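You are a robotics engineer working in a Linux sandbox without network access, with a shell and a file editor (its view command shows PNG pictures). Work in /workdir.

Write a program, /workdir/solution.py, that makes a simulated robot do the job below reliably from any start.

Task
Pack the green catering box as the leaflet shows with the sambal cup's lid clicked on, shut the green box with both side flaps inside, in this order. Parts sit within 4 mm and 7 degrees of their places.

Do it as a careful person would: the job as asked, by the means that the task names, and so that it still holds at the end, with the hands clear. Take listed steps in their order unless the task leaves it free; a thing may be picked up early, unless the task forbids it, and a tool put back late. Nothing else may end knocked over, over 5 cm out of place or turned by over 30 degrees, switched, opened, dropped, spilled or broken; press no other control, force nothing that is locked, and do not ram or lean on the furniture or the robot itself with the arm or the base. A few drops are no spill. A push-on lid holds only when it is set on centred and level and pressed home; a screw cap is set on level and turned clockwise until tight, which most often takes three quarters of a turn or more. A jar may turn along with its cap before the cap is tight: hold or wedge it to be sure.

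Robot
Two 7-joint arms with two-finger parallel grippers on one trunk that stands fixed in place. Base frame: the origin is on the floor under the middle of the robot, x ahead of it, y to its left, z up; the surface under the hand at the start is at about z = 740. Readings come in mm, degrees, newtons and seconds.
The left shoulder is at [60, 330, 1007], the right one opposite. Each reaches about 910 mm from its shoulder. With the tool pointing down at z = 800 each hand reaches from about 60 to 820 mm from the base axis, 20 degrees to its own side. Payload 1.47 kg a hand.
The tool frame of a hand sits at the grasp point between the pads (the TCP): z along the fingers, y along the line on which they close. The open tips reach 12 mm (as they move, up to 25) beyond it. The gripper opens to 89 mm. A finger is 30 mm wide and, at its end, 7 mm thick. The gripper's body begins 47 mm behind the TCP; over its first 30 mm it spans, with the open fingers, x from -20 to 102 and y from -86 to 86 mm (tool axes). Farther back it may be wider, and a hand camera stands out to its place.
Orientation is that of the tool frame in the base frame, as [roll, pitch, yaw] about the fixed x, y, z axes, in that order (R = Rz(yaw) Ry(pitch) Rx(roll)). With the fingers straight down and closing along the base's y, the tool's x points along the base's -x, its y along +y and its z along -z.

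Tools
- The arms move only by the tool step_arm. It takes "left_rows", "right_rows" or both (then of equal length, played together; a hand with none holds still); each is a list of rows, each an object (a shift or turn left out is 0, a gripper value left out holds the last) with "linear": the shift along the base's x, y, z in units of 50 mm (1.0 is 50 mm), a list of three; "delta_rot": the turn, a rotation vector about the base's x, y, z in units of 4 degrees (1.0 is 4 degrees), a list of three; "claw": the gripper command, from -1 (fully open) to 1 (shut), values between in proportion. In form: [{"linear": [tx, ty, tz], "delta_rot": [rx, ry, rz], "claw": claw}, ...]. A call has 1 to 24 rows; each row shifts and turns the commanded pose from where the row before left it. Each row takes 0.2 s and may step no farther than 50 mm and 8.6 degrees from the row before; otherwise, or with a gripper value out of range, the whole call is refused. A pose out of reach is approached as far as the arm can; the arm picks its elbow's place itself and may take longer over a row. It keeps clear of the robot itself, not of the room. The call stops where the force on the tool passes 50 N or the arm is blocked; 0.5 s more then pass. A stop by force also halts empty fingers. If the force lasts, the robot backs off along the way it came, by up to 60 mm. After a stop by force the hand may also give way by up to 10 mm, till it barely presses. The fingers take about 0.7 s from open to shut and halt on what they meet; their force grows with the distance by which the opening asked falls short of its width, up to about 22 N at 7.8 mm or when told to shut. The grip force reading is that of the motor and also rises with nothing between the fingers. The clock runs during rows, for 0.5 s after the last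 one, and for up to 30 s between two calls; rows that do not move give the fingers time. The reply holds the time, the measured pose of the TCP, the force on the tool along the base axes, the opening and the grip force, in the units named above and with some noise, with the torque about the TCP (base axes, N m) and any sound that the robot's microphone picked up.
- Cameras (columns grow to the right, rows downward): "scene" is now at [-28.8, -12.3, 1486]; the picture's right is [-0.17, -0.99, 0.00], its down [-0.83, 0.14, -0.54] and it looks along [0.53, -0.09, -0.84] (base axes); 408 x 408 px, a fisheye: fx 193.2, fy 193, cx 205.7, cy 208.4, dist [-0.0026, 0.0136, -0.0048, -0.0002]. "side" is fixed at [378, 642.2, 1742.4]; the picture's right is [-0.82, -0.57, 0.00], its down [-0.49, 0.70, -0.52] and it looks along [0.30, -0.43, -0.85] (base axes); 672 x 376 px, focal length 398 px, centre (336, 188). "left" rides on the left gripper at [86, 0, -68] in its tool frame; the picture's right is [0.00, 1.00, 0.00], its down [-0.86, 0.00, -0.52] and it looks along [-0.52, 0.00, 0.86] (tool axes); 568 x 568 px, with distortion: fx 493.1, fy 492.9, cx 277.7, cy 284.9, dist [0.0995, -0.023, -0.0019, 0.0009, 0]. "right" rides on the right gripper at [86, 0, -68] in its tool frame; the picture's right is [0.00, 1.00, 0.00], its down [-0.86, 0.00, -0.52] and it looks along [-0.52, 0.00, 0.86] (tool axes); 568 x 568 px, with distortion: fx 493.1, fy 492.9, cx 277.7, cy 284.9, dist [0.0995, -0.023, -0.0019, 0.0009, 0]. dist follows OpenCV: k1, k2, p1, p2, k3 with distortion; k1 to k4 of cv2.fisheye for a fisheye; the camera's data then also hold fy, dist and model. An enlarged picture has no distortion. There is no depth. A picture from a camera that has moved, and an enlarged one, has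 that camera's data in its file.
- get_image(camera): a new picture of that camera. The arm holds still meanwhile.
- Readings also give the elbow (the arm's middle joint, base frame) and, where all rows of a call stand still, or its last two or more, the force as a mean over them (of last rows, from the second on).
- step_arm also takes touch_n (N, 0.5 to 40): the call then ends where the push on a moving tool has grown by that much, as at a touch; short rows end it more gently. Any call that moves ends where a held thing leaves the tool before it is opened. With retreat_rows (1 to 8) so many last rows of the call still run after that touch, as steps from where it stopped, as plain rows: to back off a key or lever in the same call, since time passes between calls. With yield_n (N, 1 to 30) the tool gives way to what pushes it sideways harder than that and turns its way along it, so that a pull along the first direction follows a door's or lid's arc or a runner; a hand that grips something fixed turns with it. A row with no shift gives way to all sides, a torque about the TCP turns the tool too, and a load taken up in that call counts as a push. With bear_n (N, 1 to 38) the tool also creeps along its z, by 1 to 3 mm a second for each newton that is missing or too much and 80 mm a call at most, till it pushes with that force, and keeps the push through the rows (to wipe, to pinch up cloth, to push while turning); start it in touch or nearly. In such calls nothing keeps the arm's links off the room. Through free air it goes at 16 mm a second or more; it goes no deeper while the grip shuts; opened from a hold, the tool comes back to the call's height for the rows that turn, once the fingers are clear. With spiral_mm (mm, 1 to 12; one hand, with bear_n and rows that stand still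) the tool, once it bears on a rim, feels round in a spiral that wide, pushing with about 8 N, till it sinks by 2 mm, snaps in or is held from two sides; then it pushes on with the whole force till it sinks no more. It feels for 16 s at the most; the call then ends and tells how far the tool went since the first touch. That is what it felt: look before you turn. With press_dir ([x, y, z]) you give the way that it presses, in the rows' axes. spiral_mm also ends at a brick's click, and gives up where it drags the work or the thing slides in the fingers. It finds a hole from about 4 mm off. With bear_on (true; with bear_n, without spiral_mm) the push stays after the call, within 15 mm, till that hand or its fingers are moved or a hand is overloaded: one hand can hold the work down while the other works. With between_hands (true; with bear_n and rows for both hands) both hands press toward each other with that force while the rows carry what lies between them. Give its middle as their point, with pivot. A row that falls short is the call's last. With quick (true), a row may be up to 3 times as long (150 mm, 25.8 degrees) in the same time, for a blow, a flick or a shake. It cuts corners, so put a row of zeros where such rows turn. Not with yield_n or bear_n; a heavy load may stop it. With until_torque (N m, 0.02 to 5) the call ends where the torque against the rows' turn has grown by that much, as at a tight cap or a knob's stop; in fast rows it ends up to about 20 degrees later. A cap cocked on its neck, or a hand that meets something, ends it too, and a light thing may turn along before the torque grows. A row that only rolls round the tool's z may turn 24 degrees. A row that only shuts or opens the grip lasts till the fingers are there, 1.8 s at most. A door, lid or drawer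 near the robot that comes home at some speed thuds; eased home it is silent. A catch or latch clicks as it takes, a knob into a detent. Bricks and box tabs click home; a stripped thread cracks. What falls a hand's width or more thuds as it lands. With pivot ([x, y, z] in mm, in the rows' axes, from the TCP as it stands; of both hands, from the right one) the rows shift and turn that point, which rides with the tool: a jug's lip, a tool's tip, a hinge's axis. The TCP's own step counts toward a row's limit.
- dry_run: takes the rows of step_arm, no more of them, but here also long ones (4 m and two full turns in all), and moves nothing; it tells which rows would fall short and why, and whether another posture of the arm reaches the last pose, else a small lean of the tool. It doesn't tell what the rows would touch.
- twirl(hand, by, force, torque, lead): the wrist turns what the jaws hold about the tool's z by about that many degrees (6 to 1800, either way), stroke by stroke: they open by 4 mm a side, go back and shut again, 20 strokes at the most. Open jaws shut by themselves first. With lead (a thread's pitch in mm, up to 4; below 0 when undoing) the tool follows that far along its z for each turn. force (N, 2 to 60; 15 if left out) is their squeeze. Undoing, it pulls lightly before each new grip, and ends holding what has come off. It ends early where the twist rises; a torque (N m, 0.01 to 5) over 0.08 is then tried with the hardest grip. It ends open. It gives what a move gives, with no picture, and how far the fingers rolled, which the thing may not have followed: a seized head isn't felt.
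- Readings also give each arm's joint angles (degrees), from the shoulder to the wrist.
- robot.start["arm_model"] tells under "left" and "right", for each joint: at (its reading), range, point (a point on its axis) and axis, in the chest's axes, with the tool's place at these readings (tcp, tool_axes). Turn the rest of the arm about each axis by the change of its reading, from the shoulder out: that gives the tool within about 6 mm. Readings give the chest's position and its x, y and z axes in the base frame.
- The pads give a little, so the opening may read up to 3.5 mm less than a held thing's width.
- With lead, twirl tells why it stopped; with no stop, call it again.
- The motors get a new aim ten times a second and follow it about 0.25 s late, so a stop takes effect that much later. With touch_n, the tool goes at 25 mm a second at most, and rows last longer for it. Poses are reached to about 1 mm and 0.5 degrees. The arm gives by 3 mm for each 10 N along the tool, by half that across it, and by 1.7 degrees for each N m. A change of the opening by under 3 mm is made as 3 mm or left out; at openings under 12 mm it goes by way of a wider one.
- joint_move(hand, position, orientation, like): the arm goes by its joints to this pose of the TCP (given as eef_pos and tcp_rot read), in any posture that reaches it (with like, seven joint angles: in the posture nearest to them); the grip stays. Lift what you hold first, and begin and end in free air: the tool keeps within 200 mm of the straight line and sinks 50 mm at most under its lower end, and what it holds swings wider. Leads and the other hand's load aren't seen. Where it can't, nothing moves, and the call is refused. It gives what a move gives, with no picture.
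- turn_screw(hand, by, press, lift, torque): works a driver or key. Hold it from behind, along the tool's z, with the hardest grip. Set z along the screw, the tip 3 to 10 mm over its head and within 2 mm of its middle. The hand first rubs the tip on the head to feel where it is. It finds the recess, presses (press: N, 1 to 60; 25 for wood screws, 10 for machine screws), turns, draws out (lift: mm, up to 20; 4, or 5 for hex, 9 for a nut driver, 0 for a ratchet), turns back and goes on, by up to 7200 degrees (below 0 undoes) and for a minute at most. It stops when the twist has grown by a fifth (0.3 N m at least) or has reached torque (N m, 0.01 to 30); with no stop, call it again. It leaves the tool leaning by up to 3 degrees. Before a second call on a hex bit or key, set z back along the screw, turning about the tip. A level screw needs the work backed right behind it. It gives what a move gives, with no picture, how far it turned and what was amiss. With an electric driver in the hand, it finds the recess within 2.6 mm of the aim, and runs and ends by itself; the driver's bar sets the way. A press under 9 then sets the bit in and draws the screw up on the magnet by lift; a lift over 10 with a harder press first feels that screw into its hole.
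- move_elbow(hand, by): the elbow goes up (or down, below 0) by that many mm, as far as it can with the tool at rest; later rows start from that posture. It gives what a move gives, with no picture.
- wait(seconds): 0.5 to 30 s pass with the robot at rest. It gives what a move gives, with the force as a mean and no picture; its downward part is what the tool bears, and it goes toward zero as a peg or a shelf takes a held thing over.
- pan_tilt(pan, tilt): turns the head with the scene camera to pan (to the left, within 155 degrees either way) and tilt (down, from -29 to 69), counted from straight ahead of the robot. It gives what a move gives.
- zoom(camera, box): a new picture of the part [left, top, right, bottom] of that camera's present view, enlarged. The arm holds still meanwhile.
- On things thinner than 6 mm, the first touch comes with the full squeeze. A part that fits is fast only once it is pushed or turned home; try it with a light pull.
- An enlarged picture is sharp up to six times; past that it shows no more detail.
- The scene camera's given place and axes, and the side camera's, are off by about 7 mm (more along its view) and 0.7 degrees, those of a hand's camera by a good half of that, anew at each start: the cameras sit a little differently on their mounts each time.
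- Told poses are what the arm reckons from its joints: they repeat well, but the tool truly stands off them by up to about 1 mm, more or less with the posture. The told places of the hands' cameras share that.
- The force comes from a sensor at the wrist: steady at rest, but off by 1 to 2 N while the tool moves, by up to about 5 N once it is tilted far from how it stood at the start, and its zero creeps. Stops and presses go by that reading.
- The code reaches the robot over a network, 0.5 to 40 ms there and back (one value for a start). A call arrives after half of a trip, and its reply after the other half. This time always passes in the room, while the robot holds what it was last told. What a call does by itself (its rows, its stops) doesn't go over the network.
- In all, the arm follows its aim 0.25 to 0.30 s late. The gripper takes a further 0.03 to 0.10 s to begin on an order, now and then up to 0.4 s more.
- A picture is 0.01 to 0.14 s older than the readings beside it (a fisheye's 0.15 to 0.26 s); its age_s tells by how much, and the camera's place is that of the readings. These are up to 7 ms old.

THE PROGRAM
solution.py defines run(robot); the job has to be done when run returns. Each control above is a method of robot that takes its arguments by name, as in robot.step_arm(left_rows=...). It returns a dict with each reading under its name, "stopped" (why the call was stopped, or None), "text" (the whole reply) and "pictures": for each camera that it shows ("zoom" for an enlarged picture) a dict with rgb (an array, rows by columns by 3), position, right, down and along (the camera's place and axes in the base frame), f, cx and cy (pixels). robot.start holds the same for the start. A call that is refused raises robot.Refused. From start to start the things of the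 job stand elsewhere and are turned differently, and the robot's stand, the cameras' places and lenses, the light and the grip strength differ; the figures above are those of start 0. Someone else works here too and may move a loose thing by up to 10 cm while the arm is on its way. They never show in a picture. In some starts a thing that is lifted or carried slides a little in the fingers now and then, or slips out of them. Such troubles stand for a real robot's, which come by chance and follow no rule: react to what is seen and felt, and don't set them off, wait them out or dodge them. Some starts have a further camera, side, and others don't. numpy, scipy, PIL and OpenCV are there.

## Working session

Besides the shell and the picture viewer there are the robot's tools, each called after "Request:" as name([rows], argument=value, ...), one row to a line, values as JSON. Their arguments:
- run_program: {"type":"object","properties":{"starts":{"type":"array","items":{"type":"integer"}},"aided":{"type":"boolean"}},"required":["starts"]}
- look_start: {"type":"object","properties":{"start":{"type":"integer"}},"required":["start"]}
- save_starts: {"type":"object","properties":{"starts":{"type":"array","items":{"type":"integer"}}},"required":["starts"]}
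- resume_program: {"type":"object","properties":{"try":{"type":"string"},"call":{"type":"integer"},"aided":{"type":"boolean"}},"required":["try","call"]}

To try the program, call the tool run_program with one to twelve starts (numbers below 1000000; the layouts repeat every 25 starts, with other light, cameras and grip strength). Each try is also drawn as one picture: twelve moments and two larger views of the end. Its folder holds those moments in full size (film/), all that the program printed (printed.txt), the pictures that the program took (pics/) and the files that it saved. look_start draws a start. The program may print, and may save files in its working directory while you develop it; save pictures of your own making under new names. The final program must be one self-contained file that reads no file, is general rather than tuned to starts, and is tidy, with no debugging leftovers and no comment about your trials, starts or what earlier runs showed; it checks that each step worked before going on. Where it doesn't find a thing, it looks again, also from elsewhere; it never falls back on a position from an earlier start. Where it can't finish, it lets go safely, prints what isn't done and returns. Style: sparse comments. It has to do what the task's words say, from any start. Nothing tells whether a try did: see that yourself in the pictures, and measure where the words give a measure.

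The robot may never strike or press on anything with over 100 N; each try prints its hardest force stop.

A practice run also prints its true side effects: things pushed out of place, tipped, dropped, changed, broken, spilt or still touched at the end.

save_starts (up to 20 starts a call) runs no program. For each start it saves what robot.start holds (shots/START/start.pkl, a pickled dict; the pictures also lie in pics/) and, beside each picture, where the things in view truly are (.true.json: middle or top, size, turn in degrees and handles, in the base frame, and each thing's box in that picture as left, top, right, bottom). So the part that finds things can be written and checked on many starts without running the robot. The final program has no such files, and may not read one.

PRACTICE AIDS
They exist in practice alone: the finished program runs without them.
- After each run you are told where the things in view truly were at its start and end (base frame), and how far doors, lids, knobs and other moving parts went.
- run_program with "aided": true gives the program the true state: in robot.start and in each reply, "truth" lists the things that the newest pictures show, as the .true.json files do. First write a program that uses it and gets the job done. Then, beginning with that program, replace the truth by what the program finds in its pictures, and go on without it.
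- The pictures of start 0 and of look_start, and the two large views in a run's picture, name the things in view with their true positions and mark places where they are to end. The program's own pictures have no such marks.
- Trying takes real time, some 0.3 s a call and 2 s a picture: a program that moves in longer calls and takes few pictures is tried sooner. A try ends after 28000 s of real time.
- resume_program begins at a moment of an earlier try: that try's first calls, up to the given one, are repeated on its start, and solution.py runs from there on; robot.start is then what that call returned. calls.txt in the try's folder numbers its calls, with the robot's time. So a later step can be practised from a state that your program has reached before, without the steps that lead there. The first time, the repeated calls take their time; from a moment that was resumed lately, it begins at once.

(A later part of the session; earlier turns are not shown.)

```bash
cd /workdir && cat src/a_geom.py src/b_arm.py
```

```text
"""Packs the green catering box as its leaflet shows, and shuts it. Units: mm, degrees, newtons."""
import collections
import contextlib
import copy
import functools
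import itertools

import cv2
import numpy as np
from scipy.spatial.transform import Rotation

TABLE = 740.0
NEAREST_WALL = -500.0
OPEN = 88.9


class Trouble(Exception):
    """A step did not go as it should."""


class OutOfSight(Trouble):
    """A camera cannot get to where it should look from."""


# ---------------------------------------------------------------- geometry

def shift(x=0.0, y=0.0, z=0.0):
    pose = np.eye(4)
    pose[:3, 3] = x, y, z
    return pose


def spin(vector):
    pose = np.eye(4)
    pose[:3, :3] = Rotation.from_rotvec(vector, degrees=True).as_matrix()
    return pose


def rx(angle):
    return spin([angle, 0, 0])


def ry(angle):
    return spin([0, angle, 0])


def rz(angle):
    return spin([0, 0, angle])


def inv(pose):
    return np.linalg.inv(pose)


def apply(pose, points):
    return np.asarray(points, float) @ pose[:3, :3].T + pose[:3, 3]


def norm(v):
    return np.linalg.norm(v, axis=-1)


def unit(v):
    return v / np.maximum(norm(v)[..., None], 1e-9)


def apart(a, b):
    return norm(a[:3, 3] - b[:3, 3])


def wrap(angle):
    return (angle + 180) % 360 - 180


def bearing(v):
    return np.degrees(np.arctan2(v[..., 1], v[..., 0]))


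def yaw_of(pose):
    return bearing(pose[:3, 0])


def tilt_of(pose):
    return np.degrees(np.arccos(np.clip(pose[2, 2], -1, 1)))


def level(pose):
    return shift(*pose[:3, 3]) @ rz(yaw_of(pose))


def turn_between(a, b):
    return Rotation.from_matrix(b[..., :3, :3] @ np.swapaxes(a[..., :3, :3], -1, -2)).as_rotvec(degrees=True)


def downward(heading, lean=0.0):
    """Fingers down and camera toward heading, the wrist leaning back from it."""
    return rz(heading) @ ry(-lean) @ rx(180)


def block(xs, ys, zs, pose=np.eye(4)):
    """An oriented block, as its middle's pose and its half sizes."""
    span = np.array([xs, ys, zs], float)
    return pose @ shift(*span.mean(1)), np.abs(span[:, 1] - span[:, 0]) / 2


def carried(pose, blocks):
    return [(pose @ middle, half) for middle, half in blocks]


def stacked(blocks):
    return np.array([middle for middle, _ in blocks]), np.array([half for _, half in blocks])


def distances(points, blocks):
    """From each point to each block."""
    middles, half = stacked(blocks)
    local = np.einsum('nmi,mij->nmj', points[:, None] - middles[:, :3, 3], middles[:, :3, :3])
    return norm(np.maximum(np.abs(local) - half, 0))


def clearance(some, others, beyond=80.0, sweep=np.zeros(3)):
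    """The least gap between two sets of blocks while the first moves by sweep; below zero where they overlap."""
    if not some or not others:
        return beyond
    (a, half_a), (b, half_b) = stacked(some), stacked(others)
    offset = a[:, None, :3, 3] + sweep / 2 - b[:, :3, 3]
    i, j = np.nonzero(distances(a[:, :3, 3] + sweep / 2, others) - norm(half_a)[:, None] - norm(sweep) / 2 < beyond)
    if not len(i):
        return beyond
    a, b = a[i, :3, :3].transpose(0, 2, 1), b[j, :3, :3].transpose(0, 2, 1)
    axes = [a, b, np.cross(a[:, :, None], b[:, None]).reshape(-1, 9, 3)]
    axes = np.concatenate(axes + [np.cross(np.hstack([a, b]), sweep)] if sweep.any() else axes, 1)
    spans = np.concatenate([a * half_a[i, :, None], b * half_b[j, :, None], offset[i, j, None]], 1)
    reach = np.abs(unit(axes) @ spans.transpose(0, 2, 1))
    gap = reach[..., 6] - reach[..., :6].sum(-1) - np.abs(unit(axes) @ sweep) / 2
    return min(beyond, np.where(norm(axes) > 1e-3, gap, -1e3).max(1).min())


def hidden(blocks, points, eye):
    """Which points are covered by the blocks, seen from eye."""
    if not blocks:
        return np.zeros(len(points), bool)
    middles, half = stacked(blocks)
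    local = (np.vstack([eye, points]) - middles[:, None, :3, 3]) @ middles[:, :3, :3]
    start, half = local[:, :1], half[:, None]
    ray = local[:, 1:] - start + 1e-9
    a, b = (-half - start) / ray, (half - start) / ray
    enter, leave = np.minimum(a, b).max(-1), np.maximum(a, b).min(-1)
    return ((enter < leave) & (leave > 0) & (enter < 1 - 3 / norm(points - eye))).any(0)


# ---------------------------------------------------------------- the gripper, in its tool frame

MOUNT = shift(86, 0, -68) @ ry(-31.2) @ rz(90)


def tip(width):
    """How far the finger tips reach beyond the TCP."""
    return np.sqrt(55 ** 2 - (width / 2 - 9) ** 2) - 29.9


def finger_blocks(width):
    y, z = width / 2, tip(width)
    knuckle = np.interp(width, [0, 27, OPEN], [50, 64, 86])
    parts = []
    for s in (1, -1):
        parts += [block((-15, 15), (s * y, s * (y + 7)), (z - 40, z)),
                  block((-9, 9), (s * (y + 6), s * (y + 14)), (z - 42, z - 10)),
                  block((-11, 11), (s * (y + 2), s * (y + 17.5)), (z - 54, z - 40)),
                  block((-11, 11), (s * (y + 2), s * (y + 17.5 + knuckle) / 2), (-45, z - 52)),
                  block((-11, 11), (0, s * knuckle), (-85, np.interp(width, [0, OPEN], [-36, -45])))]
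    return parts


BODY = [block((-28, 28), (-52, 52), (-85, -47)), block((-38, 38), (-52, 52), (-155, -85)),
        block((-58, -30), (-16, 16), (-120, -82)), block((30, 111), (-22, 22), (-102, -62)),
        block((-48, 48), (-48, 48), (-290, -155))]


def hand_blocks(width):
    return finger_blocks(width) + BODY


# ---------------------------------------------------------------- the arms

Load = collections.namedtuple('Load', 'name pose shape origin way')


class Arm:
    def __init__(self, rig, name):
        self.rig, self.name = rig, name
        self.side = 1 if name == 'left' else -1
        model, chest = rig.state['arm_model'][name], np.array(rig.state['chest position'])
        self.zero, self.limits = np.array(model['at']), np.array(model['range'])
        self.pivots, self.axes = np.array(model['point']) + chest, unit(np.array(model['axis']))
        self.tool = shift(*(model['tcp'] + chest))
        self.tool[:3, :3] = np.array(model['tool_axes']).T
        self.mount = self.told_mount = inv(self.pose) @ camera_pose(rig.state['pictures'][name])
        self.grey = np.full(3, 128, np.float32)
        self.rest = viewpoint([430, 0, 790], 590, 90 * self.side, -44)
        self.other = self.load = None

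    def read(self, key):
        return np.array(self.rig.state[f'{self.name}_{key}'], float)

    @property
    def pose(self):
        pose = shift(*self.read('eef_pos'))
        pose[:3, :3] = Rotation.from_euler('xyz', self.read('tcp_rot'), degrees=True).as_matrix()
        return pose

    @property
    def width(self):
        return float(self.read('grip_width'))

    @property
    def force(self):
        return self.read('contact_force')

    @property
    def burden(self):
        return carried(self.load.pose, self.load.shape) if self.load else []

    def azimuth(self, point):
        return bearing(np.asarray(point)[..., :2] - self.pivots[0, :2])

    def twist(self, pose):
        """The camera's heading, counted from the way the arm points."""
        return wrap(bearing(pose[..., :3, 1]) + 90 - self.azimuth(pose[..., :3, 3]))

    def forward(self, joints):
        """The tool's poses, and a point on each joint's axis and its direction."""
        turn, offset = np.eye(3)[None], np.zeros((len(joints), 3))
        points, axes = [], []
        for angle, pivot, axis in zip((joints - self.zero).T, self.pivots, self.axes):
            points.append(turn @ pivot + offset)
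            axes.append(np.broadcast_to(turn @ axis, offset.shape))
            turn = turn @ Rotation.from_rotvec(np.outer(angle, axis), degrees=True).as_matrix()
            offset = points[-1] - turn @ pivot
        poses = np.tile(np.eye(4), (len(joints), 1, 1))
        poses[:, :3, :3], poses[:, :3, 3] = turn, offset
        return poses @ self.tool, np.stack(points, 1), np.stack(axes, 1)

    def leeway(self, poses, points, obstacles):
        """How far the arm stays from the wall on the right, from the other shoulder and from the tall things ahead."""
        hand = poses[:, 1] @ np.array([(111, 0, -80, 1), (0, 70, -60, 1), (0, -70, -60, 1)]).T - 10
        tall = [(middle, half) for middle, half in obstacles if middle[2, 3] > TABLE + 70 and middle[0, 3] > 200]
        gaps = [points[:, 2:, 1] - (90, 90, 75, 75, 60) - self.rig.wall, hand - self.rig.wall,
                norm(points[:, 4:] - self.other.pivots[0]) - 220]
        gaps += [distances(spots, tall) - 66 for spots in np.linspace(points[:, 4], points[:, 3], 6)[:3] if tall]
        return np.hstack(gaps).min(1)

    def converge(self, joints, poses, rounds, swivel=False):
        """Moves joint angles by the least that reaches the poses; the third joint only if it may swivel."""
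        for _ in range(rounds):
            reached, points, axes = self.forward(joints)
            error = np.hstack([(poses - reached)[:, :3, 3], 250 * np.radians(turn_between(reached, poses))])
            jac = np.concatenate([np.cross(axes, reached[:, None, :3, 3] - points), 250 * axes], -1)
            jac[:, 2] *= swivel
            step = np.linalg.solve(jac.transpose(0, 2, 1) @ jac + 100 * np.eye(6), error[..., None])
            step = np.degrees(jac @ step)[..., 0]
            joints = joints + step * np.minimum(1, 25 / (np.abs(step).max(1, keepdims=True) + 1e-9))
            joints[:, 3] = np.maximum(joints[:, 3], 30)
        return joints, points, norm(error)

    def solve(self, poses, spare=0.0, obstacles=()):
        """Joint angles with the elbow up, and whether each pose is within easy reach."""
        poses = np.asarray(poses).reshape(-1, 4, 4)
        joints = np.tile([0.0, 10, 0, 100, 0, 70, 0], (len(poses), 1))
        joints[:, 0], joints[:, 6] = -self.side * self.azimuth(poses[:, :3, 3]), self.side * self.twist(poses)
        joints, points, error = self.converge(joints, poses, 18)
        room = np.c_[joints - self.limits[:, 0] - 6, self.limits[:, 1] - joints - 6, 159 - joints[:, 3],
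                     joints[:, 3] - 32, joints[:, 5] - 9, self.leeway(poses, points, obstacles) / 2 + 2]
        return joints, (error < 1) & (room.min(1) > spare)

    def steady_rows(self, poses):
        """How many of the poses the arm can follow before its elbow has drifted aside."""
        joints = self.read('joint angles')[None]
        for row, pose in enumerate(poses):
            joints = self.converge(joints, pose[None], 3, swivel=True)[0]
            if abs(joints[0, 2]) > 22:
                return max(row, 1)
        return len(poses)

    def glide(self, a, b, share):
        """Poses between a and b that keep the wrist off its stop."""
        heading = [self.twist(p) + self.azimuth(p[:3, 3]) for p in (a, b)]
        first = rz(-heading[0]) @ a
        tilt = turn_between(first, rz(-heading[1]) @ b)
        poses = np.array([rz(heading[0] + s * (heading[1] - heading[0])) @ spin(s * tilt) @ first for s in share])
        poses[:, :3, 3] = a[:3, 3] + np.outer(share, b[:3, 3] - a[:3, 3])
        return poses

    def path(self, stops, step=40.0, turn=8.0):
        """One pose a row, from the first stop through the others, resting for a row at each corner."""
        poses = [stops[0]]
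        for a, b in zip(stops, stops[1:]):
            probe = self.glide(a, b, np.linspace(0, 1, 5))
            angle = norm(turn_between(probe[:-1], probe[1:])).max() * 4
            rows = max(1, int(np.ceil(max(norm(b[:3, 3] - a[:3, 3]) / step, angle / turn))))
            poses += [*self.glide(a, b, np.arange(1, rows + 1) / rows), b]
        return np.array(poses[:-1])

    def grip(self, width):
        self.rig.call('step_arm', **{f'{self.name}_rows': [{'claw': float(np.clip(1 - 2 * width / OPEN, -1, 1))}]})

    def swing(self, pose, joints):
        """Goes to a pose in free air by the joints."""
        angles = Rotation.from_matrix(pose[:3, :3]).as_euler('xyz', degrees=True)
        return self.rig.call('joint_move', hand=self.name, position=pose[:3, 3].tolist(), orientation=angles.tolist(),
                             like=joints.tolist())['stopped']


class Rig:
    def __init__(self, robot):
        self.robot, self.state, self.heard, self.wall = robot, dict(robot.start), '', NEAREST_WALL
        self.arms = self.left, self.right = Arm(self, 'left'), Arm(self, 'right')
        self.left.other, self.right.other = self.right, self.left

    def call(self, tool, **arguments):
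        try:
            reply = getattr(self.robot, tool)(**arguments)
        except self.robot.Refused as refusal:
            raise Trouble(f'{tool} was refused: {refusal}')
        self.state.update(reply)
        self.heard += str(reply.get('heard', ''))
        return reply

    def play(self, paths, **options):
        """Runs the arms' paths together and lets them come to rest; returns why they stopped early, if they did."""
        steps = np.array([np.r_[np.c_[np.diff(poses[:, :3, 3], axis=0) / 50, turn_between(poses[:-1], poses[1:]) / 4], np.zeros((2, 6))]
                          for poses in paths.values()])
        parts = (np.maximum(norm(steps[..., :3]), norm(steps[..., 3:]) / 2.1).max(0) + 1).astype(int)
        steps = np.repeat(steps / parts[:, None], parts, 1)
        for first in range(0, parts.sum(), 24):
            rows = {f'{arm.name}_rows': [{'linear': row[:3].tolist(), 'delta_rot': row[3:].tolist()} for row in some]
                    for arm, some in zip(paths, steps[:, first:first + 24])}
            stopped = self.call('step_arm', **rows, **options)['stopped']
            if stopped:
                return stopped
        return None


def viewpoint(target, distance, heading, slant=0.0):
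    """The tool pose whose camera faces target: from straight above, or slanted toward heading."""
    return shift(*target) @ rz(heading) @ ry(-slant) @ rz(-90) @ rx(180) @ shift(z=-distance) @ inv(MOUNT)
```

```bash
cd /workdir && cat src/c_things.py src/d_sight.py
```

```text
# ---------------------------------------------------------------- the things, each with its origin in the middle of its base

RIM = (105.5, 69.1, 56.7)
FOOT = (95, 62.8)
LID = (101.9, 139.5)
LID_AT_REST = 105.0
ALMOST_IN = 65.0
HALF_SHUT = 48.0
FOLDED = 98.0
SPRUNG = 52.0
FLAP = [(0, 22.5), (18, 20), (26, 12), (47.5, 15), (47.5, 73), (0, 136)]
DIVIDERS = [((-23.7, -58), (-23.7, 58)), ((-23.7, 8.2), (86, 8.2)), ((-86, -23.6), (-23.7, -23.6)),
            ((26.3, -58), (26.3, 8.2)), ((59, -58), (59, 8.2))]
EDGES = [(-86.7, -58.8), (86.7, -58.8), (86.7, 58.8), (-86.7, 58.8)]
WALLS = [(a, b, 19.3) for a, b in DIVIDERS] + [(a, b, 25.5) for a, b in zip(EDGES, EDGES[1:] + EDGES[:1])]
SIZE = {'box': (211, 138, 57), 'liner': (176, 120, 26), 'rice': (54, 75, 40), 'drumstick': (98, 42, 32), 'cup': (40, 40, 30),
        'cap': (45, 45, 10), 'tofu': (27, 56, 29), 'tempeh': (21, 57, 32), 'cucumber': (55, 26, 25)}
PLACE = {'liner': ('box', (0, 0, 1)), 'rice': ('liner', (-55.8, 17.7, 3)), 'drumstick': ('liner', (30.9, 33.5, 3)),
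         'cup': ('liner', (0.4, -24.5, 3)), 'cap': ('cup', (0, 0, 23)), 'tofu': ('liner', (42.4, -25, 3)),
         'tempeh': ('liner', (72.8, -25, 3)), 'cucumber': ('liner', (-55.6, -40.8, 3))}
ORDER = ('liner', 'drumstick', 'rice', 'cup', 'cap', 'tofu', 'tempeh', 'cucumber')
THINGS = ('box',) + ORDER
ROUND = ('cup', 'cap')
FOODS = ('rice', 'drumstick', 'tofu', 'tempeh', 'cucumber')
# How a thing may come to lie after a fall, and from what tilt it drops back onto its base.
LYING = {'rice': [ry(90)], 'drumstick': [rx(75), rx(-75)], 'cup': [ry(85), ry(180)], 'tofu': [ry(90)], 'tempeh': [ry(90)]}
STEADY = {'rice': 25, 'drumstick': 40, 'cup': 12, 'cap': 30, 'tofu': 18, 'tempeh': 10, 'cucumber': 30}


def middle(name, pose):
    return apply(pose, (0, 0, SIZE[name][2] / 2))


def lid_frame(angle):
    """In the box's frame; the lid runs along -y from its hinge, and is shut at 0."""
    return shift(0, *RIM[1:]) @ rx(-angle)


def flap_frame(side, angle, fold):
    return lid_frame(angle) @ shift(side * LID[0]) @ ry(side * fold)


def box_blocks(angle, *folds):
    parts = [block((-FOOT[0], FOOT[0]), (-FOOT[1], FOOT[1]), (0, 1)),
             block((-LID[0], LID[0]), (-LID[1] - 3, 0), (-0.5, 4), lid_frame(angle))]
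    for side, fold in zip((-1, 1), folds):
        flap = flap_frame(side, angle, fold)
        parts += [block((-1, 0), (-66, 66), (0, 58), rz(90 - 90 * side) @ shift(FOOT[0]) @ ry(10.9)),
                  block((-1, 0), (-101, 101), (0, 57.4), rz(90 * side) @ shift(FOOT[1]) @ ry(7)),
                  block((0, side * 47.5), (-78, -13), (-0.5, 3), flap),
                  block((0, side * 24), (-115, -78), (-0.5, 3), flap)]
    return parts


def solid(name):
    x, y, z = np.array(SIZE[name]) / (2, 2, 1)
    if name == 'liner':
        return [block((-x, x), (-y, y), (0, 3))] + [
            block((min(a[0], b[0]) - 1, max(a[0], b[0]) + 1), (min(a[1], b[1]) - 1, max(a[1], b[1]) + 1), (0, top))
            for a, b, top in WALLS]
    if name in ROUND:
        return [block((-0.96 * x, 0.96 * x), (-0.4 * x, 0.4 * x), (0, z), rz(a)) for a in (0, 45, 90, 135)]
    if name == 'drumstick':
        return [block((-x + 3, 2), (-y + 2, y - 2), (0, z - 3)), block((2, x), (-11, 11), (3, z - 6))]
    return [block((-x + 1, x - 1), (-y + 1, y - 1), (0, z - 2))]


def alike(name):
    """The turns about the vertical that leave a thing looking the same."""
    step = 30 if name in ROUND else 360 if name in ('box', 'liner', 'drumstick') else 180
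    return np.array([rz(angle) for angle in range(0, 360, step)])


class Scene:
    """Where the things are believed to be, and the angles of the box's lid and flaps."""

    def __init__(self):
        self.at, self.trodden, self.dishes, self.failed, self.fallen = {}, [], [], [], set()
        self.hinges, self.clicked = np.array([LID_AT_REST, 0, 0]), False

    def after(self, name, pose):
        """The scene as it would be with a thing at another pose."""
        then = copy.deepcopy(self)
        then.move(name, pose)
        return then

    def shape(self, name):
        return box_blocks(*self.hinges) if name == 'box' else solid(name)

    def blocks(self, *without):
        return [b for name, pose in self.at.items() if name not in without for b in carried(pose, self.shape(name))]

    def obstacles(self, *without):
        """The things, the table, the trunk, and what lies behind the things, where the leaflet and the bottle stand."""
        room = [block((0, 1200), (-900, 900), (TABLE - 50, TABLE)), block((-200, 150), (-200, 200), (0, 1600))]
        for y in range(-600, 601, 200):
            back = max([780] + [spot[0] + 50 for spot in self.trodden if abs(spot[1] - y) < 220])
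            room.append(block((0, 200), (-100, 100), (0, 310), shift(back, y, TABLE) @ ry(30)))
        return self.blocks(*without) + room

    def inside(self, name):
        if name == 'box' or not {'box', name} <= self.at.keys():
            return False
        return (np.abs(middle(name, inv(self.at['box']) @ self.at[name])[:2]) < RIM[:2]).all()

    def stands(self, name):
        return tilt_of(self.at[name]) < 1 and self.at[name][2, 3] < TABLE + (30 if name == 'cap' else 6)

    def contents(self):
        return [name for name in ORDER if self.inside(name)]

    def move(self, name, pose):
        if name == 'box':
            self.at.update({rider: pose @ inv(self.at[name]) @ self.at[rider] for rider in self.contents()})
        if name == 'cap' and self.clicked:
            self.at['cup'] = pose @ inv(shift(*PLACE['cap'][1]))
        self.at[name] = pose
        self.trodden.append(pose[:2, 3])

    def target(self, name):
        parent, spot = PLACE[name]
        base = self.target('cup') if name == 'cap' and self.clicked else self.at[parent]
        return shift(*base[:3, 3]) @ rz(yaw_of(self.at['box' if parent == 'box' else 'liner'])) @ shift(*spot)

    def error(self, name):
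        """How far a thing is from its place, in mm and in degrees."""
        pose, target = self.at[name], self.target(name)
        turn = tilt_of(pose) if name in ROUND else norm(turn_between(pose @ alike(name), target)).min()
        return np.array([norm(middle(name, pose) - middle(name, target)), turn])

    def remedy(self, name):
        """The shift and the turn that bring a thing to its place, counted half from the liner and half from the box."""
        pose, ideal = self.at[name], self.after('liner', self.target('liner'))
        turns = turn_between(pose @ alike(name), self.target(name))[:, 2]
        return ((self.target(name) + ideal.target(name)) / 2 - pose)[:2, 3], min(turns, key=abs) * (name in FOODS)

    def floors(self, name, point):
        """The heights of what may lie under a thing at that point."""
        if name != 'liner' and self.after(name, shift(*point)).inside(name):
            return [TABLE + (4 if self.inside('liner') else 1)]
        away = min((norm((dish[:3, 3] - point)[:2]) for dish, _ in self.dishes), default=0 if name in FOODS else np.inf)
        return [floor for floor, likely in ((TABLE, away > 40), (TABLE + 4, away < 100)) if likely]

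    @property
    def capped(self):
        return self.clicked or self.inside('cap') and self.error('cap')[0] < 5

    def packed(self, name):
        if name == 'cup' and self.clicked:
            return True
        return self.inside(name) and (self.error(name) < (16 if name in ROUND else 10, 12)).all() and (name != 'cap' or self.clicked)


# ---------------------------------------------------------------- how each thing is held

def pinch(point, heading, lean, width, depth=0.0, roll=0.0):
    """The tool's pose when the pads' lowest corner reaches depth past point."""
    corner = np.interp(abs(lean), [0, 20], [15.5, 5])
    ahead = np.sign(lean) * (15.5 * np.cos(np.radians(lean)) - corner)
    above = 15.5 * abs(np.sin(np.radians(lean))) - depth
    return shift(*point) @ rz(heading) @ rx(roll) @ shift(ahead, 0, above) @ downward(0, lean) @ shift(z=-tip(width))


Grip = collections.namedtuple('Grip', 'width approach squeeze release drop')
GRIP = {'box': Grip(0.4, 24, 0, 14, shift(0, 0, 0.5)),
        'liner': Grip(2, 18, 0, 12, shift(0, 0, 0.5)),
        'rice': Grip(52, 72, 50, 57, shift(0, 1, 8)),
        'drumstick': Grip(39, 60, 36.5, 43, shift(1, -2, 14) @ rz(-2)),
        'cup': Grip(39.6, 60, 36, 45, shift(-0.8, 0, 0.5)),
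        'cap': Grip(44.6, 62, 37, 49, shift(0, 0, 0.5)),
        'tofu': Grip(23.5, 44, 25.8, 28, shift(0, 0, 10)),
        'tempeh': Grip(20, 40, 17.5, 23.5, shift(0, 0, 10)),
        'cucumber': Grip(24.8, 44, 22.5, 28, shift(0, 1.5, 14))}
LEANS = (0, 12, 20, 26, 32, 38, -12, -20)
HOVER = 72.0


@functools.cache
def grasps(name):
    """Ways to hold a thing, as the tool's poses in the thing's frame, and how much each is disliked."""
    if name == 'box':
        ways = [((s * 101.5, -10, 35), h, 0, 11 * s * np.sign(h)) for s in (1, -1) for h in (-90, 90)]
        ways += [((x, -66.5, 35), h, 0, 7 if h == 0 else -7) for x in (0, -45, 45) for h in (0, 180)]
    elif name == 'liner':
        ways = [((x, y, 8), h, 0, 0) for x, y in ((0, 8.2), (-55, -23.6), (62, 58.8), (-60, 58.8)) for h in (0, 180)]
        ways += [((x, y, 8), h, 0, 0) for x, y in ((-23.7, 31), (26.3, -22), (59, -22)) for h in (90, -90)]
    elif name == 'drumstick':
        ways = [((-20, 0, 14.3), h, 5, 19 if h == 0 else -19) for h in (0, 180)]
    else:
        height = {'rice': 17, 'cup': 15, 'cap': 1.5, 'tofu': 14.5, 'tempeh': 19, 'cucumber': 11.5}[name]
        headings = range(0, 360, 30) if name in ROUND else (0, 180) if name == 'cucumber' else (90, -90)
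        ways = [((0, 0, height), h, 0, 0) for h in headings]
    poses = [pinch(point, h, lean, GRIP[name].width, depth, roll) for point, h, depth, roll in ways for lean in LEANS]
    return np.array(poses), np.array([abs(lean) + 12 * (lean < 0) + 0.1 * norm(w[0][:2]) for w in ways for lean in LEANS])


def fork(side, angle, fold, width=3.5, back=0.0, aside=0.0, out=0.0):
    """The tool's pose, in the box's frame, when the fingers straddle a flap from above."""
    return (flap_frame(side, angle, fold) @ shift((30 + out) * side, -74 - back, -aside) @ rx(-90) @ rz(90 + 90 * side)
            @ shift(z=-tip(width)))


# ---------------------------------------------------------------- what the things look like

# Ranges of log(red/green), log(green/blue) and log(green), all counted from the table's grey.
RED = [(0.5, 2.0), (-0.1, 0.35), (-2.2, 0.3)]
GLARING_RED = [(0.2, 0.5), (-0.08, 0.1), (-0.3, 0.7)]
DARK = [(-0.3, 0.3), (-0.3, 0.3), (-5, -0.75)]
TONES = {'fingers': [DARK], 'liner': [DARK], 'cap': [RED, GLARING_RED], 'cup': [RED, GLARING_RED],
         'box': [[(0.035, 0.17), (0.085, 0.32), (-1.3, 0.7)], [(-0.9, -0.15), (0.05, 0.5), (-2.2, 0.1)]],
         'rice': [[(0.015, 0.07), (0.03, 0.10), (-1.1, 0.65)]],
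         'plastic': [[(0.008, 0.035), (0.005, 0.045), (-0.9, 0.9)]],
         'drumstick': [[(0.33, 0.6), (0.42, 1.0), (-1.6, 0.2)]],
         'tofu': [[(0.17, 0.31), (0.6, 1.2), (-1.2, 0.5)]],
         'tempeh': [[(0.27, 0.5), (0.2, 0.58), (-1.9, -0.1)]],
         'cucumber': [[(-0.5, -0.14), (0.3, 0.95), (-1.6, 0.4)]]}
PALE = ('rice', 'plastic')


def corners(xs, ys, zs):
    return np.array(list(itertools.product(xs, ys, zs)), float)


def ring(radius, height, count=40):
    angle = np.linspace(0, 2 * np.pi, count, endpoint=False)
    return np.c_[radius * np.cos(angle), radius * np.sin(angle), np.full(count, height)]


def pillow(half, powers):
    """A superellipsoid."""
    grid = np.stack(np.meshgrid(*[np.linspace(-1, 1, 9)] * 3), -1).reshape(-1, 3)
    rays = grid[np.abs(grid).max(1) == 1]
    lo, hi = np.zeros(len(rays)), np.ones(len(rays))
    for _ in range(20):
        scale = (lo + hi) / 2
        inside = (np.abs(rays * scale[:, None]) ** np.asarray(powers)).sum(1) < 1
        lo, hi = np.where(inside, scale, lo), np.where(inside, hi, scale)
    return rays * lo[:, None] * half + (0, 0, half[2])


def drumstick(sections):
    rings = [ring(1, 0, 20)[:, [2, 0, 1]] * (0, wide, high) + (x, 0, z) for x, z, wide, high in sections]
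    return [np.vstack(rings[a:b + 1]) for a, b in ((0, 5), (5, 6), (6, 7), (7, 8), (8, 11))]


SECTIONS = [(-48.7, 15.3, 2.7, 2.8), (-46, 15.2, 10, 8), (-40, 15, 16, 12), (-31, 14.7, 19.2, 14.4),
            (-20, 14.3, 20.8, 15.9), (-5, 13.8, 17.3, 13.4), (10, 12.5, 11.8, 10.8), (22, 11.1, 8.6, 7.7),
            (32, 9.9, 8.4, 8.3), (40, 9, 11.4, 10.1), (46, 8.2, 9.4, 8.3), (48.2, 7.9, 3, 3)]
BASE = ring(17.5, 0)
FORMS = {'liner': [corners((-87.7, 87.7), (-59.8, 59.8), (0, 25.5))],
         'rice': [pillow((27.1, 37.4, 19.1), (4.1, 4.6, 4.5))],
         'tofu': [pillow((13.1, 27.5, 14.2), (7.1, 7.4, 5.6))],
         'tempeh': [pillow((10.2, 27.7, 16.1), (7.9, 8.8, 7.5))],
         'cucumber': [pillow((27, 12.5, 12.5), (3, 3, 3))],
         'drumstick': drumstick(SECTIONS),
         'cup': [np.vstack([BASE, ring(20, 30)])],
         'cap': [np.vstack([ring(22.2, 0), ring(22.4, 9), ring(21.4, 10)])]}
SAMBAL = [ring(18.1, 30), ring(18.3, 21)]
HOLLOW = [ring(20.3, 0), ring(20.3, 8.5)]


def laid(name, pose, floor):
    """The pose, raised or lowered until the thing rests on floor."""
    points = np.vstack(FORMS[name])
    return shift(z=floor + points[:, 2].min() - apply(pose, points)[:, 2].min()) @ pose


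def box_form(angle, *folds):
    parts = [np.vstack([corners((-RIM[0], RIM[0]), (-RIM[1], RIM[1]), RIM[2:]),
                        corners((-FOOT[0], FOOT[0]), (-FOOT[1], FOOT[1]), (0,))]),
             apply(lid_frame(angle), corners((-LID[0], LID[0]), (-LID[1], 0), (0,)))]
    for side, fold in zip((-1, 1), folds):
        flap = apply(flap_frame(side, angle, fold), [(side * u, -s, 0) for u, s in FLAP])
        parts += [flap[[0, 1, 4, 5]], flap[1:5]]
    return parts


def wall_form(eye):
    """The faces of the liner's dividers, and the inner ones of its sides, that are turned to the eye."""
    faces = []
    for a, b, top in WALLS:
        normal = unit(np.subtract(b, a))[::-1] * (-1, 1)
        ahead = (eye[:2] - a) @ normal
        if (abs(ahead) if (a, b) in DIVIDERS else ahead) > 0.15 * eye[2]:
            faces.append(np.array([(*(end + np.sign(ahead) * normal), z) for end in (a, b) for z in (4.2, top)]))
    return faces


def pad_form(width):
    y, z = width / 2, tip(width)
    return [part for s in (1, -1) for part in (
        corners((-15, 15), (s * (y + 1.7), s * (y + 8)), (z - 45, z - 0.8)),
        corners((-13.9, 13.9), (s * y, s * (y + 2)), (z - 45, z - 1.4)))]


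# ---------------------------------------------------------------- pictures

def camera_pose(picture):
    pose = shift(*picture['position'])
    pose[:3, :3] = np.array([picture['right'], picture['down'], picture['along']]).T
    return pose


def likeness(tone, rgb):
    """How well colours, white balanced, agree with a tone."""
    r, g, b = np.moveaxis(np.log(np.maximum(rgb, 0) + 0.03), -1, 0)
    found = np.stack([r - g, g - b, g], -1)
    best = 0
    for lo, hi in np.transpose(TONES[tone], (0, 2, 1)):
        miss = np.maximum(np.maximum(lo - found, found - hi), 0) / np.minimum(0.2 * (hi - lo), (0.15, 0.15, 0.2))
        best = np.maximum(best, np.exp(-(miss ** 2).sum(-1)))
    return best


def contrast(a, b):
    """The difference between colours, with more weight on hue than on brightness."""
    return norm((a - b) @ np.array([[0.33, 2, 0], [0.34, -2, 2], [0.33, 0, -2]], np.float32))


class View:
    def __init__(self, arm, picture):
        self.arm, self.width, self.load, self.picture = arm, arm.width, arm.load, picture
        self.near = carried(arm.other.pose, hand_blocks(arm.other.width) + arm.other.burden)
        self.raw = cv2.GaussianBlur(np.asarray(picture['rgb'], np.float32), (0, 0), 0.8)
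        self.tool = camera_pose(picture) @ inv(arm.told_mount)

    @property
    def camera(self):
        return self.tool @ self.arm.mount

    def project(self, points, camera=None):
        local = apply(inv(self.camera if camera is None else camera), points)
        x, y = np.moveaxis(np.clip(local[..., :2] / np.maximum(local[..., 2:], 1), -1.2, 1.2), -1, 0)
        p = self.picture
        k1, k2, p1, p2, k3 = p.get('dist', np.zeros(5))
        r = x * x + y * y
        gain = 1 + r * (k1 + r * (k2 + r * k3))
        return np.stack([p['cx'] + p['f'] * (x * gain + 2 * p1 * x * y + p2 * (r + 2 * x * x)),
                         p['cy'] + p.get('fy', p['f']) * (y * gain + 2 * p2 * x * y + p1 * (r + 2 * y * y))], -1)

    def framed(self, pixels, border=4):
        return ((pixels > border) & (pixels < np.array(self.raw.shape[1::-1]) - 1 - border)).all(-1)

    def colour(self, pixels):
        flat = pixels.reshape(len(pixels), -1, 2).astype(np.float32)
        found = cv2.remap(self.raw, flat, None, cv2.INTER_LINEAR, borderMode=cv2.BORDER_REPLICATE)
        return found.reshape(*pixels.shape[:-1], 3) / self.arm.grey

    def fingers(self):
        return [(middle, half + 1.5) for middle, half in carried(self.tool, finger_blocks(self.width))]

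    def outline(self, parts, spacing, camera=None, common=False):
        """Spots round convex parts, or round what they have in common: each between two points, with its normal."""
        local = apply(inv(self.camera if camera is None else camera), np.vstack(parts))
        flat = self.picture['f'] * local[:, :2] / np.maximum(local[:, 2:], 15)
        spots, fences = [], []
        for first, part in zip(np.cumsum([0] + [len(p) for p in parts]), parts):
            a = first + cv2.convexHull(flat[first:first + len(part)].astype(np.float32), returnPoints=False).ravel()
            b = np.roll(a, -1)
            length = norm(flat[b] - flat[a]) + 1e-9
            normal = unit(flat[b] - flat[a])[:, ::-1] * (1, -1)
            along = np.arange(spacing / 2, length.sum(), spacing)
            edge = np.searchsorted(np.cumsum(length), along)
            share = 1 - (np.cumsum(length)[edge] - along) / length[edge]
            edge_on = cv2.contourArea(flat[a].astype(np.float32)) < length.sum()
            spots.append(np.c_[a[edge], b[edge], share, normal[edge]][:0 if edge_on else None])
            fences.append((normal, (normal * flat[a]).sum(1)))
        spots = np.vstack(spots)
        a, b, share, normal = spots[:, 0].astype(int), spots[:, 1].astype(int), spots[:, 2:3], spots[:, 3:]
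        probe = flat[a] + share * (flat[b] - flat[a]) + (-0.5 if common else 1.5) * normal
        outside = np.array([(probe @ n.T > offset).any(1) for n, offset in fences])
        free = ~outside.any(0) if common else outside.all(0)
        depth = np.maximum(local[:, 2:], 15)
        share = share * depth[a] / (share * depth[a] + (1 - share) * depth[b])
        return a[free], b[free], share[free], normal[free]

    def edges(self, tone, pixels, normals, reach):
        """At each pixel along the normals: how sure it is that the thing ends there, and where exactly."""
        steps = np.arange(-reach - 5, reach + 5.5)
        line = pixels[:, None] + steps[:, None] * normals[:, None]
        aside = 1.2 * normals[:, None, ::-1] * (1, -1)
        rgb = sum(self.colour(line + k * aside) for k in (-1, 0, 1)) / 3
        if tone == 'walls':  # darker than the level faces above and below them
            light = np.log(rgb.mean(-1) + 0.05)
            slope, faint = np.maximum(light[:, 2:] - light[:, :-2], 0), 0.08
            fitting = likeness('liner', rgb[:, 2:-8]) * likeness('liner', rgb[:, 7:-3] / 2)
        else:
            slope, like = contrast(rgb[:, 2:], rgb[:, :-2]), likeness(tone, rgb)
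            faint, fitting = 0.012 + 0.03 * rgb[:, 5:-5, 1], like[:, 2:-8] * (1 - 0.75 * like[:, 8:-2] * (tone not in PALE))
        here, before, after = slope[:, 4:-4], slope[:, 3:-5], slope[:, 5:-3]
        sharp = np.maximum(here - (slope[:, :-8] + slope[:, 8:]) / 2, here / 5) * ((here >= before) & (here > after))
        sure = sharp / (sharp + faint) * (0.12 + fitting)
        return sure, steps[5:-5] + np.clip((after - before) / (4 * here - 2 * before - 2 * after + 1e-9), -1, 1)


def best_guess(slope, profiles, pull, reach):
    """Of many trial steps, the one that brings most of the outline onto edges."""
    blurred = cv2.GaussianBlur(np.pad(profiles, ((0, 0), (4, 4))), (0, 1), reach / 10 + 0.5)
    spread = np.linalg.cholesky(np.linalg.inv(slope.T @ slope / len(slope) / (0.45 * reach) ** 2 + pull))
    dice, step = np.random.default_rng(0), np.zeros(len(pull))
    for scale in (1, 0.35):
        trials = np.vstack([step, step + scale * dice.normal(size=(600, len(step))) @ spread.T])
        column = np.clip(np.rint(trials @ slope.T) + reach + 4, 0, 2 * reach + 8).astype(int)
        step = trials[blurred[np.arange(len(slope)), column].sum(1).argmax()]
    return step


def adjust(terms, start, spread, reaches):
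    """Finds the values for which outlines lie on the pictures' edges.

    Each term is (view, tone, covering blocks, model), where model(values) gives the camera's pose and the parts.
    Returns the values, how well the outlines agree with the edges (0 to 1), and the most that a view shows of one."""
    values, pull = np.array(start, float), np.diag(1 / np.square(spread))
    for reach in reaches:
        found, shown = [], 0.0
        for view, tone, cover, model in terms:
            camera, parts = model(values)
            if not parts:
                continue
            a, b, share, normals = view.outline(parts, 5, camera, common=tone == 'cup')

            def spots(form):
                points = np.vstack(form)
                return points[a] + share * (points[b] - points[a])

            pixels = view.project(spots(parts), camera)
            seen = view.framed(pixels) & ~hidden(cover, spots(parts), camera[:3, 3])
            if seen.any():
                shown = max(shown, seen.mean())
                a, b, share, normals, pixels = a[seen], b[seen], share[seen], normals[seen], pixels[seen]
                varied = [model(values + 0.02 * step) for step in np.eye(len(values))]
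                slope = np.array([((view.project(spots(p), c) - pixels) * normals).sum(1) / 0.02 for c, p in varied])
                found.append((slope.T, *view.edges(tone, pixels, normals, reach)))
        if not found:
            return values, 0.0, 0.0
        slope, profiles, places = (np.vstack(part) for part in zip(*found))
        step = best_guess(slope, profiles, pull, reach) if reach > 5 else np.zeros(len(values))
        width = max(3, 0.4 * reach)
        best = (profiles * np.exp(-0.7 * ((places - (slope @ step)[:, None]) / width) ** 2)).argmax(1)
        miss, sure = places[np.arange(len(best)), best], profiles[np.arange(len(best)), best]
        for scale in np.geomspace(width, width / 3, 5):
            weight = 2.7 * sure / (1 + ((miss - slope @ step) / scale) ** 2) ** 2 / width ** 2
            step = np.linalg.solve((slope.T * weight) @ slope + pull, slope.T @ (weight * miss) - pull @ (values - start))
        values += step
    agreement = np.minimum(sure / 0.5, 1) * np.exp(-((miss - slope @ step) / 2.5) ** 2)
    return values, agreement.sum() / max(len(miss), 25), shown


def nudged(pose, values):
    """A pose shifted along and turned about its own axes."""
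    return pose @ shift(*values[:3]) @ spin(values[3:6])
```

```bash
cd /workdir && cat src/e_eyes.py
```

```text
# ---------------------------------------------------------------- finding the things

CELL = 3.0
GRID = np.stack(np.meshgrid(np.arange(255, 920, CELL), np.arange(-590, 600, CELL), indexing='ij'), -1)


def form(name, pose, hinges):
    return [apply(pose, part) for part in (box_form(*hinges) if name == 'box' else SAMBAL if name == 'cup' else FORMS[name])]


def plan_view(views, height, cover):
    """What each view shows of a level plane: the cells that it sees, and their colours."""
    points = np.c_[GRID.reshape(-1, 2), np.full(GRID.size // 2, height)]
    layers = []
    for view in views:
        pixels = view.project(points)
        cells = np.nonzero(view.framed(pixels))[0]
        cells = cells[~hidden(view.fingers() + cover, points[cells], view.camera[:3, 3])]
        if len(cells):
            layers.append((cells, view.colour(np.resize(pixels[cells], (len(cells) // 500 + 1, 500, 2))).reshape(-1, 3)[:len(cells)]))
    return layers


def candidates(name, half, layers, allowed, contents=()):
    """Where a thing's colours fill its footprint but not the ground round it: (score, x, y, yaw)."""
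    like, seen, light = np.zeros((3, *GRID.shape[:2]), np.float32)
    for cells, colours in layers:
        like.flat[cells] += np.max([likeness(tone, colours) for tone in (name, *contents)], 0)
        light.flat[cells] = np.minimum(colours[:, 1], np.where(seen.flat[cells], light.flat[cells], np.inf))
        seen.flat[cells] += 1
    like, seen = like / np.maximum(seen, 1), np.minimum(seen, 1)
    if name in PALE:  # the steel dishes have this hue too, but are not light from every side
        around = cv2.GaussianBlur(light, (0, 0), 30 / CELL) / (cv2.GaussianBlur(seen, (0, 0), 30 / CELL) + 1e-6)
        like *= np.clip((light / (around + 1e-6) - 1) / 0.12, 0, 1)
    span = CELL * np.arange(-(norm(half) + 25) // CELL, (norm(half) + 25) // CELL + 2)
    patch = np.stack(np.meshgrid(span, span, indexing='ij'), -1)

    def mean(mask):
        mask = (mask / mask.sum()).astype(np.float32)
        return cv2.filter2D(like, -1, mask, borderType=0) / np.maximum(cv2.filter2D(seen, -1, mask, borderType=0), 0.5)

    yaws = [0] if name in ROUND else np.arange(0, 180, 10)
    scores = []
    for yaw in yaws:
        beyond = norm(patch) - half[0] if name in ROUND else (np.abs(patch @ rz(yaw)[:2, :2]) - half).max(-1)
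        scores.append(mean(beyond < -3) - mean((beyond > 5) & (beyond < 20)))
    best, turn = np.max(scores, 0) * allowed, np.argmax(scores, 0)
    found = []
    while len(found) < 4 and best.max() > 0.1:
        cell = np.unravel_index(best.argmax(), best.shape)
        found.append((best[cell], *GRID[cell], yaws[turn[cell]]))
        best[norm(GRID - GRID[cell]) < max(25, 0.6 * half.min())] = 0
    return found


# How far a fit may stray from its guess, along and about three axes.
UPRIGHT = (30, 30, 0.01, 0.01, 0.01, 20)
ANY_LEVEL = (30, 30, 2, 0.01, 0.01, 20)
NEARBY = (3, 3, 0.01, 0.01, 0.01, 1)
ANY_WAY = (10, 10, 10, 18, 18, 12)
BETWEEN_PADS = (6, 0.5, 3, 0.3, 5, 0.5)
ALONG_PADS = (3, 0.5, 0.01, 0.01, 0.01, 0.01)

Fit = collections.namedtuple('Fit', 'agreement shown pose hinges')
NO_FIT = Fit(0.0, 0.0, None, None)


class Eyes:
    def __init__(self, rig, scene):
        self.rig, self.scene = rig, scene

    def snap(self, arm):
        return View(arm, self.rig.call('get_image', camera=arm.name)['pictures'][arm.name])

    def cover(self, name, view):
        load = carried(view.tool @ view.load.pose, view.load.shape) if view.load and view.load.name != name else []
        return view.fingers() + view.near + load + self.scene.blocks(name)

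    def balance(self, views):
        for arm in self.rig.arms:
            pixels = np.concatenate([v.raw[:350:4, ::4].reshape(-1, 3) for v in views if v.arm is arm]) + 1
            arm.grey = (np.median(pixels / pixels[:, 1:2], 0) * np.median(pixels[:, 1])).astype(np.float32)

    def calibrate(self, views, sightings):
        """Finds how the cameras sit on the hands, from the fingers and from things seen from several sides."""
        def camera(view, values):
            return nudged(view.tool @ view.arm.told_mount, values[3 - 3 * view.arm.side:])

        def pads(view):
            return lambda values: (camera(view, values), [apply(view.tool, part) for part in pad_form(view.width)])

        def placed(name, values):
            x, y, yaw = values[13 + 3 * list(sightings).index(name):][:3]
            return self.scene.at[name] @ shift(x, y) @ rz(yaw)

        def thing(view, name):
            return lambda values: (camera(view, values), form(name, placed(name, values), self.scene.hinges + (values[12], 0, 0)))

        terms = [(view, 'fingers', carried(view.tool, finger_blocks(view.width)[1::5]), pads(view)) for view in views]
        terms += [(view, name, self.cover(name, view), thing(view, name)) for name in sightings
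                  for view in sightings[name] if view.framed(view.project(self.scene.at[name][:3, 3]), -60)]
        start = np.zeros(13 + 3 * len(sightings))
        for arm in self.rig.arms:
            offset = inv(arm.told_mount) @ arm.mount
            start[3 - 3 * arm.side:][:6] = *offset[:3, 3], *turn_between(np.eye(4), offset)
        if sightings:
            values = adjust(terms, start, [4, 4, 6, 0.7, 0.7, 0.7] * 2 + [3] + [4, 4, 2] * len(sightings), (10, 5, 3, 3))[0]
        else:
            values = adjust(terms, start, [3, 3, 5, 0.3, 0.3, 0.3] * 2 + [1], (45, 30, 15, 6, 3, 3))[0]
        for arm in self.rig.arms:
            arm.mount = nudged(arm.told_mount, values[3 - 3 * arm.side:])
        self.scene.at.update({name: placed(name, values) for name in sightings})

    def terms(self, name, view, guess, hinges, motion):
        """The outlines that a view should show of a thing, when motion(values) has moved it from guess."""
        def model(parts):
            return lambda values: (view.camera, [apply(motion(values) @ guess, part) for part in parts])

        def box(values):
            return view.camera, form('box', motion(values) @ guess, hinges + values[6:])

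        cover = self.cover(name, view)
        if not view.framed(view.project(guess[:3, 3]), -250):
            return []
        if name == 'liner':
            boxed = 'box' in self.scene.at and apart(guess, self.scene.at['box']) < 30
            walls = wall_form(apply(inv(guess), view.camera[:3, 3]))
            return [(view, name, cover, model([FORMS[name][0][1::2]] if boxed else FORMS[name])),
                    (view, 'walls', cover + carried(guess, solid(name)[1:]), model(walls))]
        if name == 'cup':
            facing = unit(apply(inv(guess), view.camera[:3, 3]) - (0, 0, 15))[2]
            parts = [(name, SAMBAL, facing > 0.3), ('plastic', [BASE], facing < -0.3),
                     ('plastic', FORMS[name], facing < 0.3 or tilt_of(guess) > 40)]
            return [(view, tone, cover, model(part)) for tone, part, shown in parts if shown]
        return [(view, name, cover, box if name == 'box' else model(FORMS[name]))]

    def fit(self, name, views, guess, spread=UPRIGHT, reaches=(12, 5, 3, 3), axes=np.eye(4), riders=(), hinges=None):
        """The pose near guess that suits the views best. Riders move along with the thing and count with it."""
        frame, hinges = shift(*(middle(name, guess) - axes[:3, 3])) @ axes, self.scene.hinges if hinges is None else hinges

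        def motion(values):
            return nudged(frame, values) @ inv(frame)

        group = {name: guess, **{rider: self.scene.at[rider] for rider in riders}}
        terms = [term for view in views for thing, pose in group.items()
                 for term in self.terms(thing, view, pose, hinges, motion)]
        if name == 'box':
            spread, reaches = [*spread, 6, 5, 5], (24, *reaches)
        values, agreement, shown = adjust(terms, np.zeros(len(spread)), spread, reaches)
        return Fit(agreement, shown, motion(values) @ guess, hinges + values[6:] if name == 'box' else None)

    def fit_box(self, views, guess):
        """As fit, but the lid and the flaps may have turned a long way."""
        folds = self.scene.hinges * (1, *[max(self.scene.hinges[1:]) > 20] * 2)
        best = self.fit('box', views, guess, hinges=folds)
        for hinge, angles in enumerate([range(0, 137, 8), (0, 26, SPRUNG), (0, 26, SPRUNG)]):
            if hinge == 0 or folds[1:].any() and best.hinges[0] > ALMOST_IN:
                starts = [np.where(np.arange(3) == hinge, angle, best.hinges if hinge else folds) for angle in angles]
                best = max(best, *(self.fit('box', views, guess, hinges=start) for start in starts), key=lambda fit: fit.agreement)
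        return best

    def search(self, name, views, rests=(np.eye(4),), floor=TABLE, allowed=True):
        """Where the views show a thing, lying in one of these ways; the plainest first."""
        fits, big = [NO_FIT], name in ('box', 'liner')
        for rest in rests:
            size = np.abs(rest[:3, :3]).round() @ SIZE[name]
            tone = 'plastic' if name == 'cup' and tilt_of(rest) > 40 else name
            layers = plan_view(views, floor + (55 if name == 'box' else min(20, size[2])), self.scene.blocks(name, *ORDER))
            for score, x, y, yaw in candidates(tone, size[:2] / 2, layers, allowed, self.scene.contents() * (name == 'box')):
                for turn in (0, 180) if big or name == 'drumstick' or tone != name else (-12, 12) if name == 'rice' else (0,):
                    guess = shift(x, y, floor) @ rz(yaw + turn) @ shift(*-middle(name, rest)[:2]) @ rest
                    guess = guess if big else laid(name, guess, floor + 4 * (name in FOODS))
                    fit = self.fit(name, views, guess, ANY_LEVEL if name in self.scene.at and not big else UPRIGHT,
                                   (40, 25, 12, 5, 3) if name == 'box' else (16, 8, 4, 3))
                    plain = min(1, score / (0.45 if big or name in self.scene.fallen else 0.7)) * min(1, fit.shown / 0.6)
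                    fits.append(fit._replace(agreement=fit.agreement * plain))
        return sorted(fits, key=lambda fit: -fit.agreement)

    def judge(self, name, views, pose):
        """How well a pose suits the views, each of which may be off by a little."""
        fits = [self.fit(name, [view], pose, (2, 2, 2, 0.01, 0.01, 0.5), (5, 3, 3)) for view in views]
        return sum(fit.agreement * fit.shown for fit in fits) / max(sum(fit.shown for fit in fits), 1.2)

    def locate(self, name, views, point):
        """How a thing near point lies, be it on its side or propped up on something."""
        rests, near = [np.eye(4)] + LYING.get(name, []), norm(GRID - point[:2]) < 45
        found = [fit for rest in rests for floor in (TABLE, TABLE + 22)
                 for fit in self.search(name, views, [rest], floor, near)[:2] if fit.pose is not None]
        fits, floors = [NO_FIT], self.scene.floors(name, point)
        for fit in found:
            for resting in (laid(name, fit.pose, floor) for floor in floors):
                if fit.pose[2, 3] < resting[2, 3] + 9:
                    pose = self.fit(name, views, resting).pose
                    fits.append(fit._replace(pose=pose, agreement=self.judge(name, views, pose) + 0.02 * (tilt_of(pose) < 1)))
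            spread = np.array(ANY_WAY) * (1, 1, 1, name != 'cucumber' or 1e-3, 1, 1)
            pose = self.fit(name, views, fit.pose, spread, (16, 10, 5, 3, 3), rz(yaw_of(fit.pose))).pose
            aloft = pose[2, 3] - laid(name, pose, max(floors))[2, 3]
            if aloft > 4 or aloft > -8 and norm(turn_between(fit.pose, pose)[:2]) > 10:
                fits.append(fit._replace(pose=pose, agreement=self.judge(name, views, pose) - 0.07))
        return max(fits, key=lambda fit: fit.agreement)

    def hollow_up(self, views, pose):
        """How plainly the views show the inside of the cap, were it to lie upside down."""
        found = []
        for view in views:
            rings = [apply(self.fit('cap', [view], pose, NEARBY).pose @ shift(z=10) @ ry(180), part) for part in HOLLOW]
            a, b, share, normals = view.outline(rings, 3, common=True)
            spots = np.vstack(rings)[a] + share * (np.vstack(rings)[b] - np.vstack(rings)[a])
            deep = (a >= len(rings[0])) & ~hidden(self.cover('cap', view), spots, view.camera[:3, 3])
            if deep.sum() > 10:
                found.append(np.median(view.edges('cap', view.project(spots[deep]), normals[deep], 2)[0].max(1)))
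        return found
```

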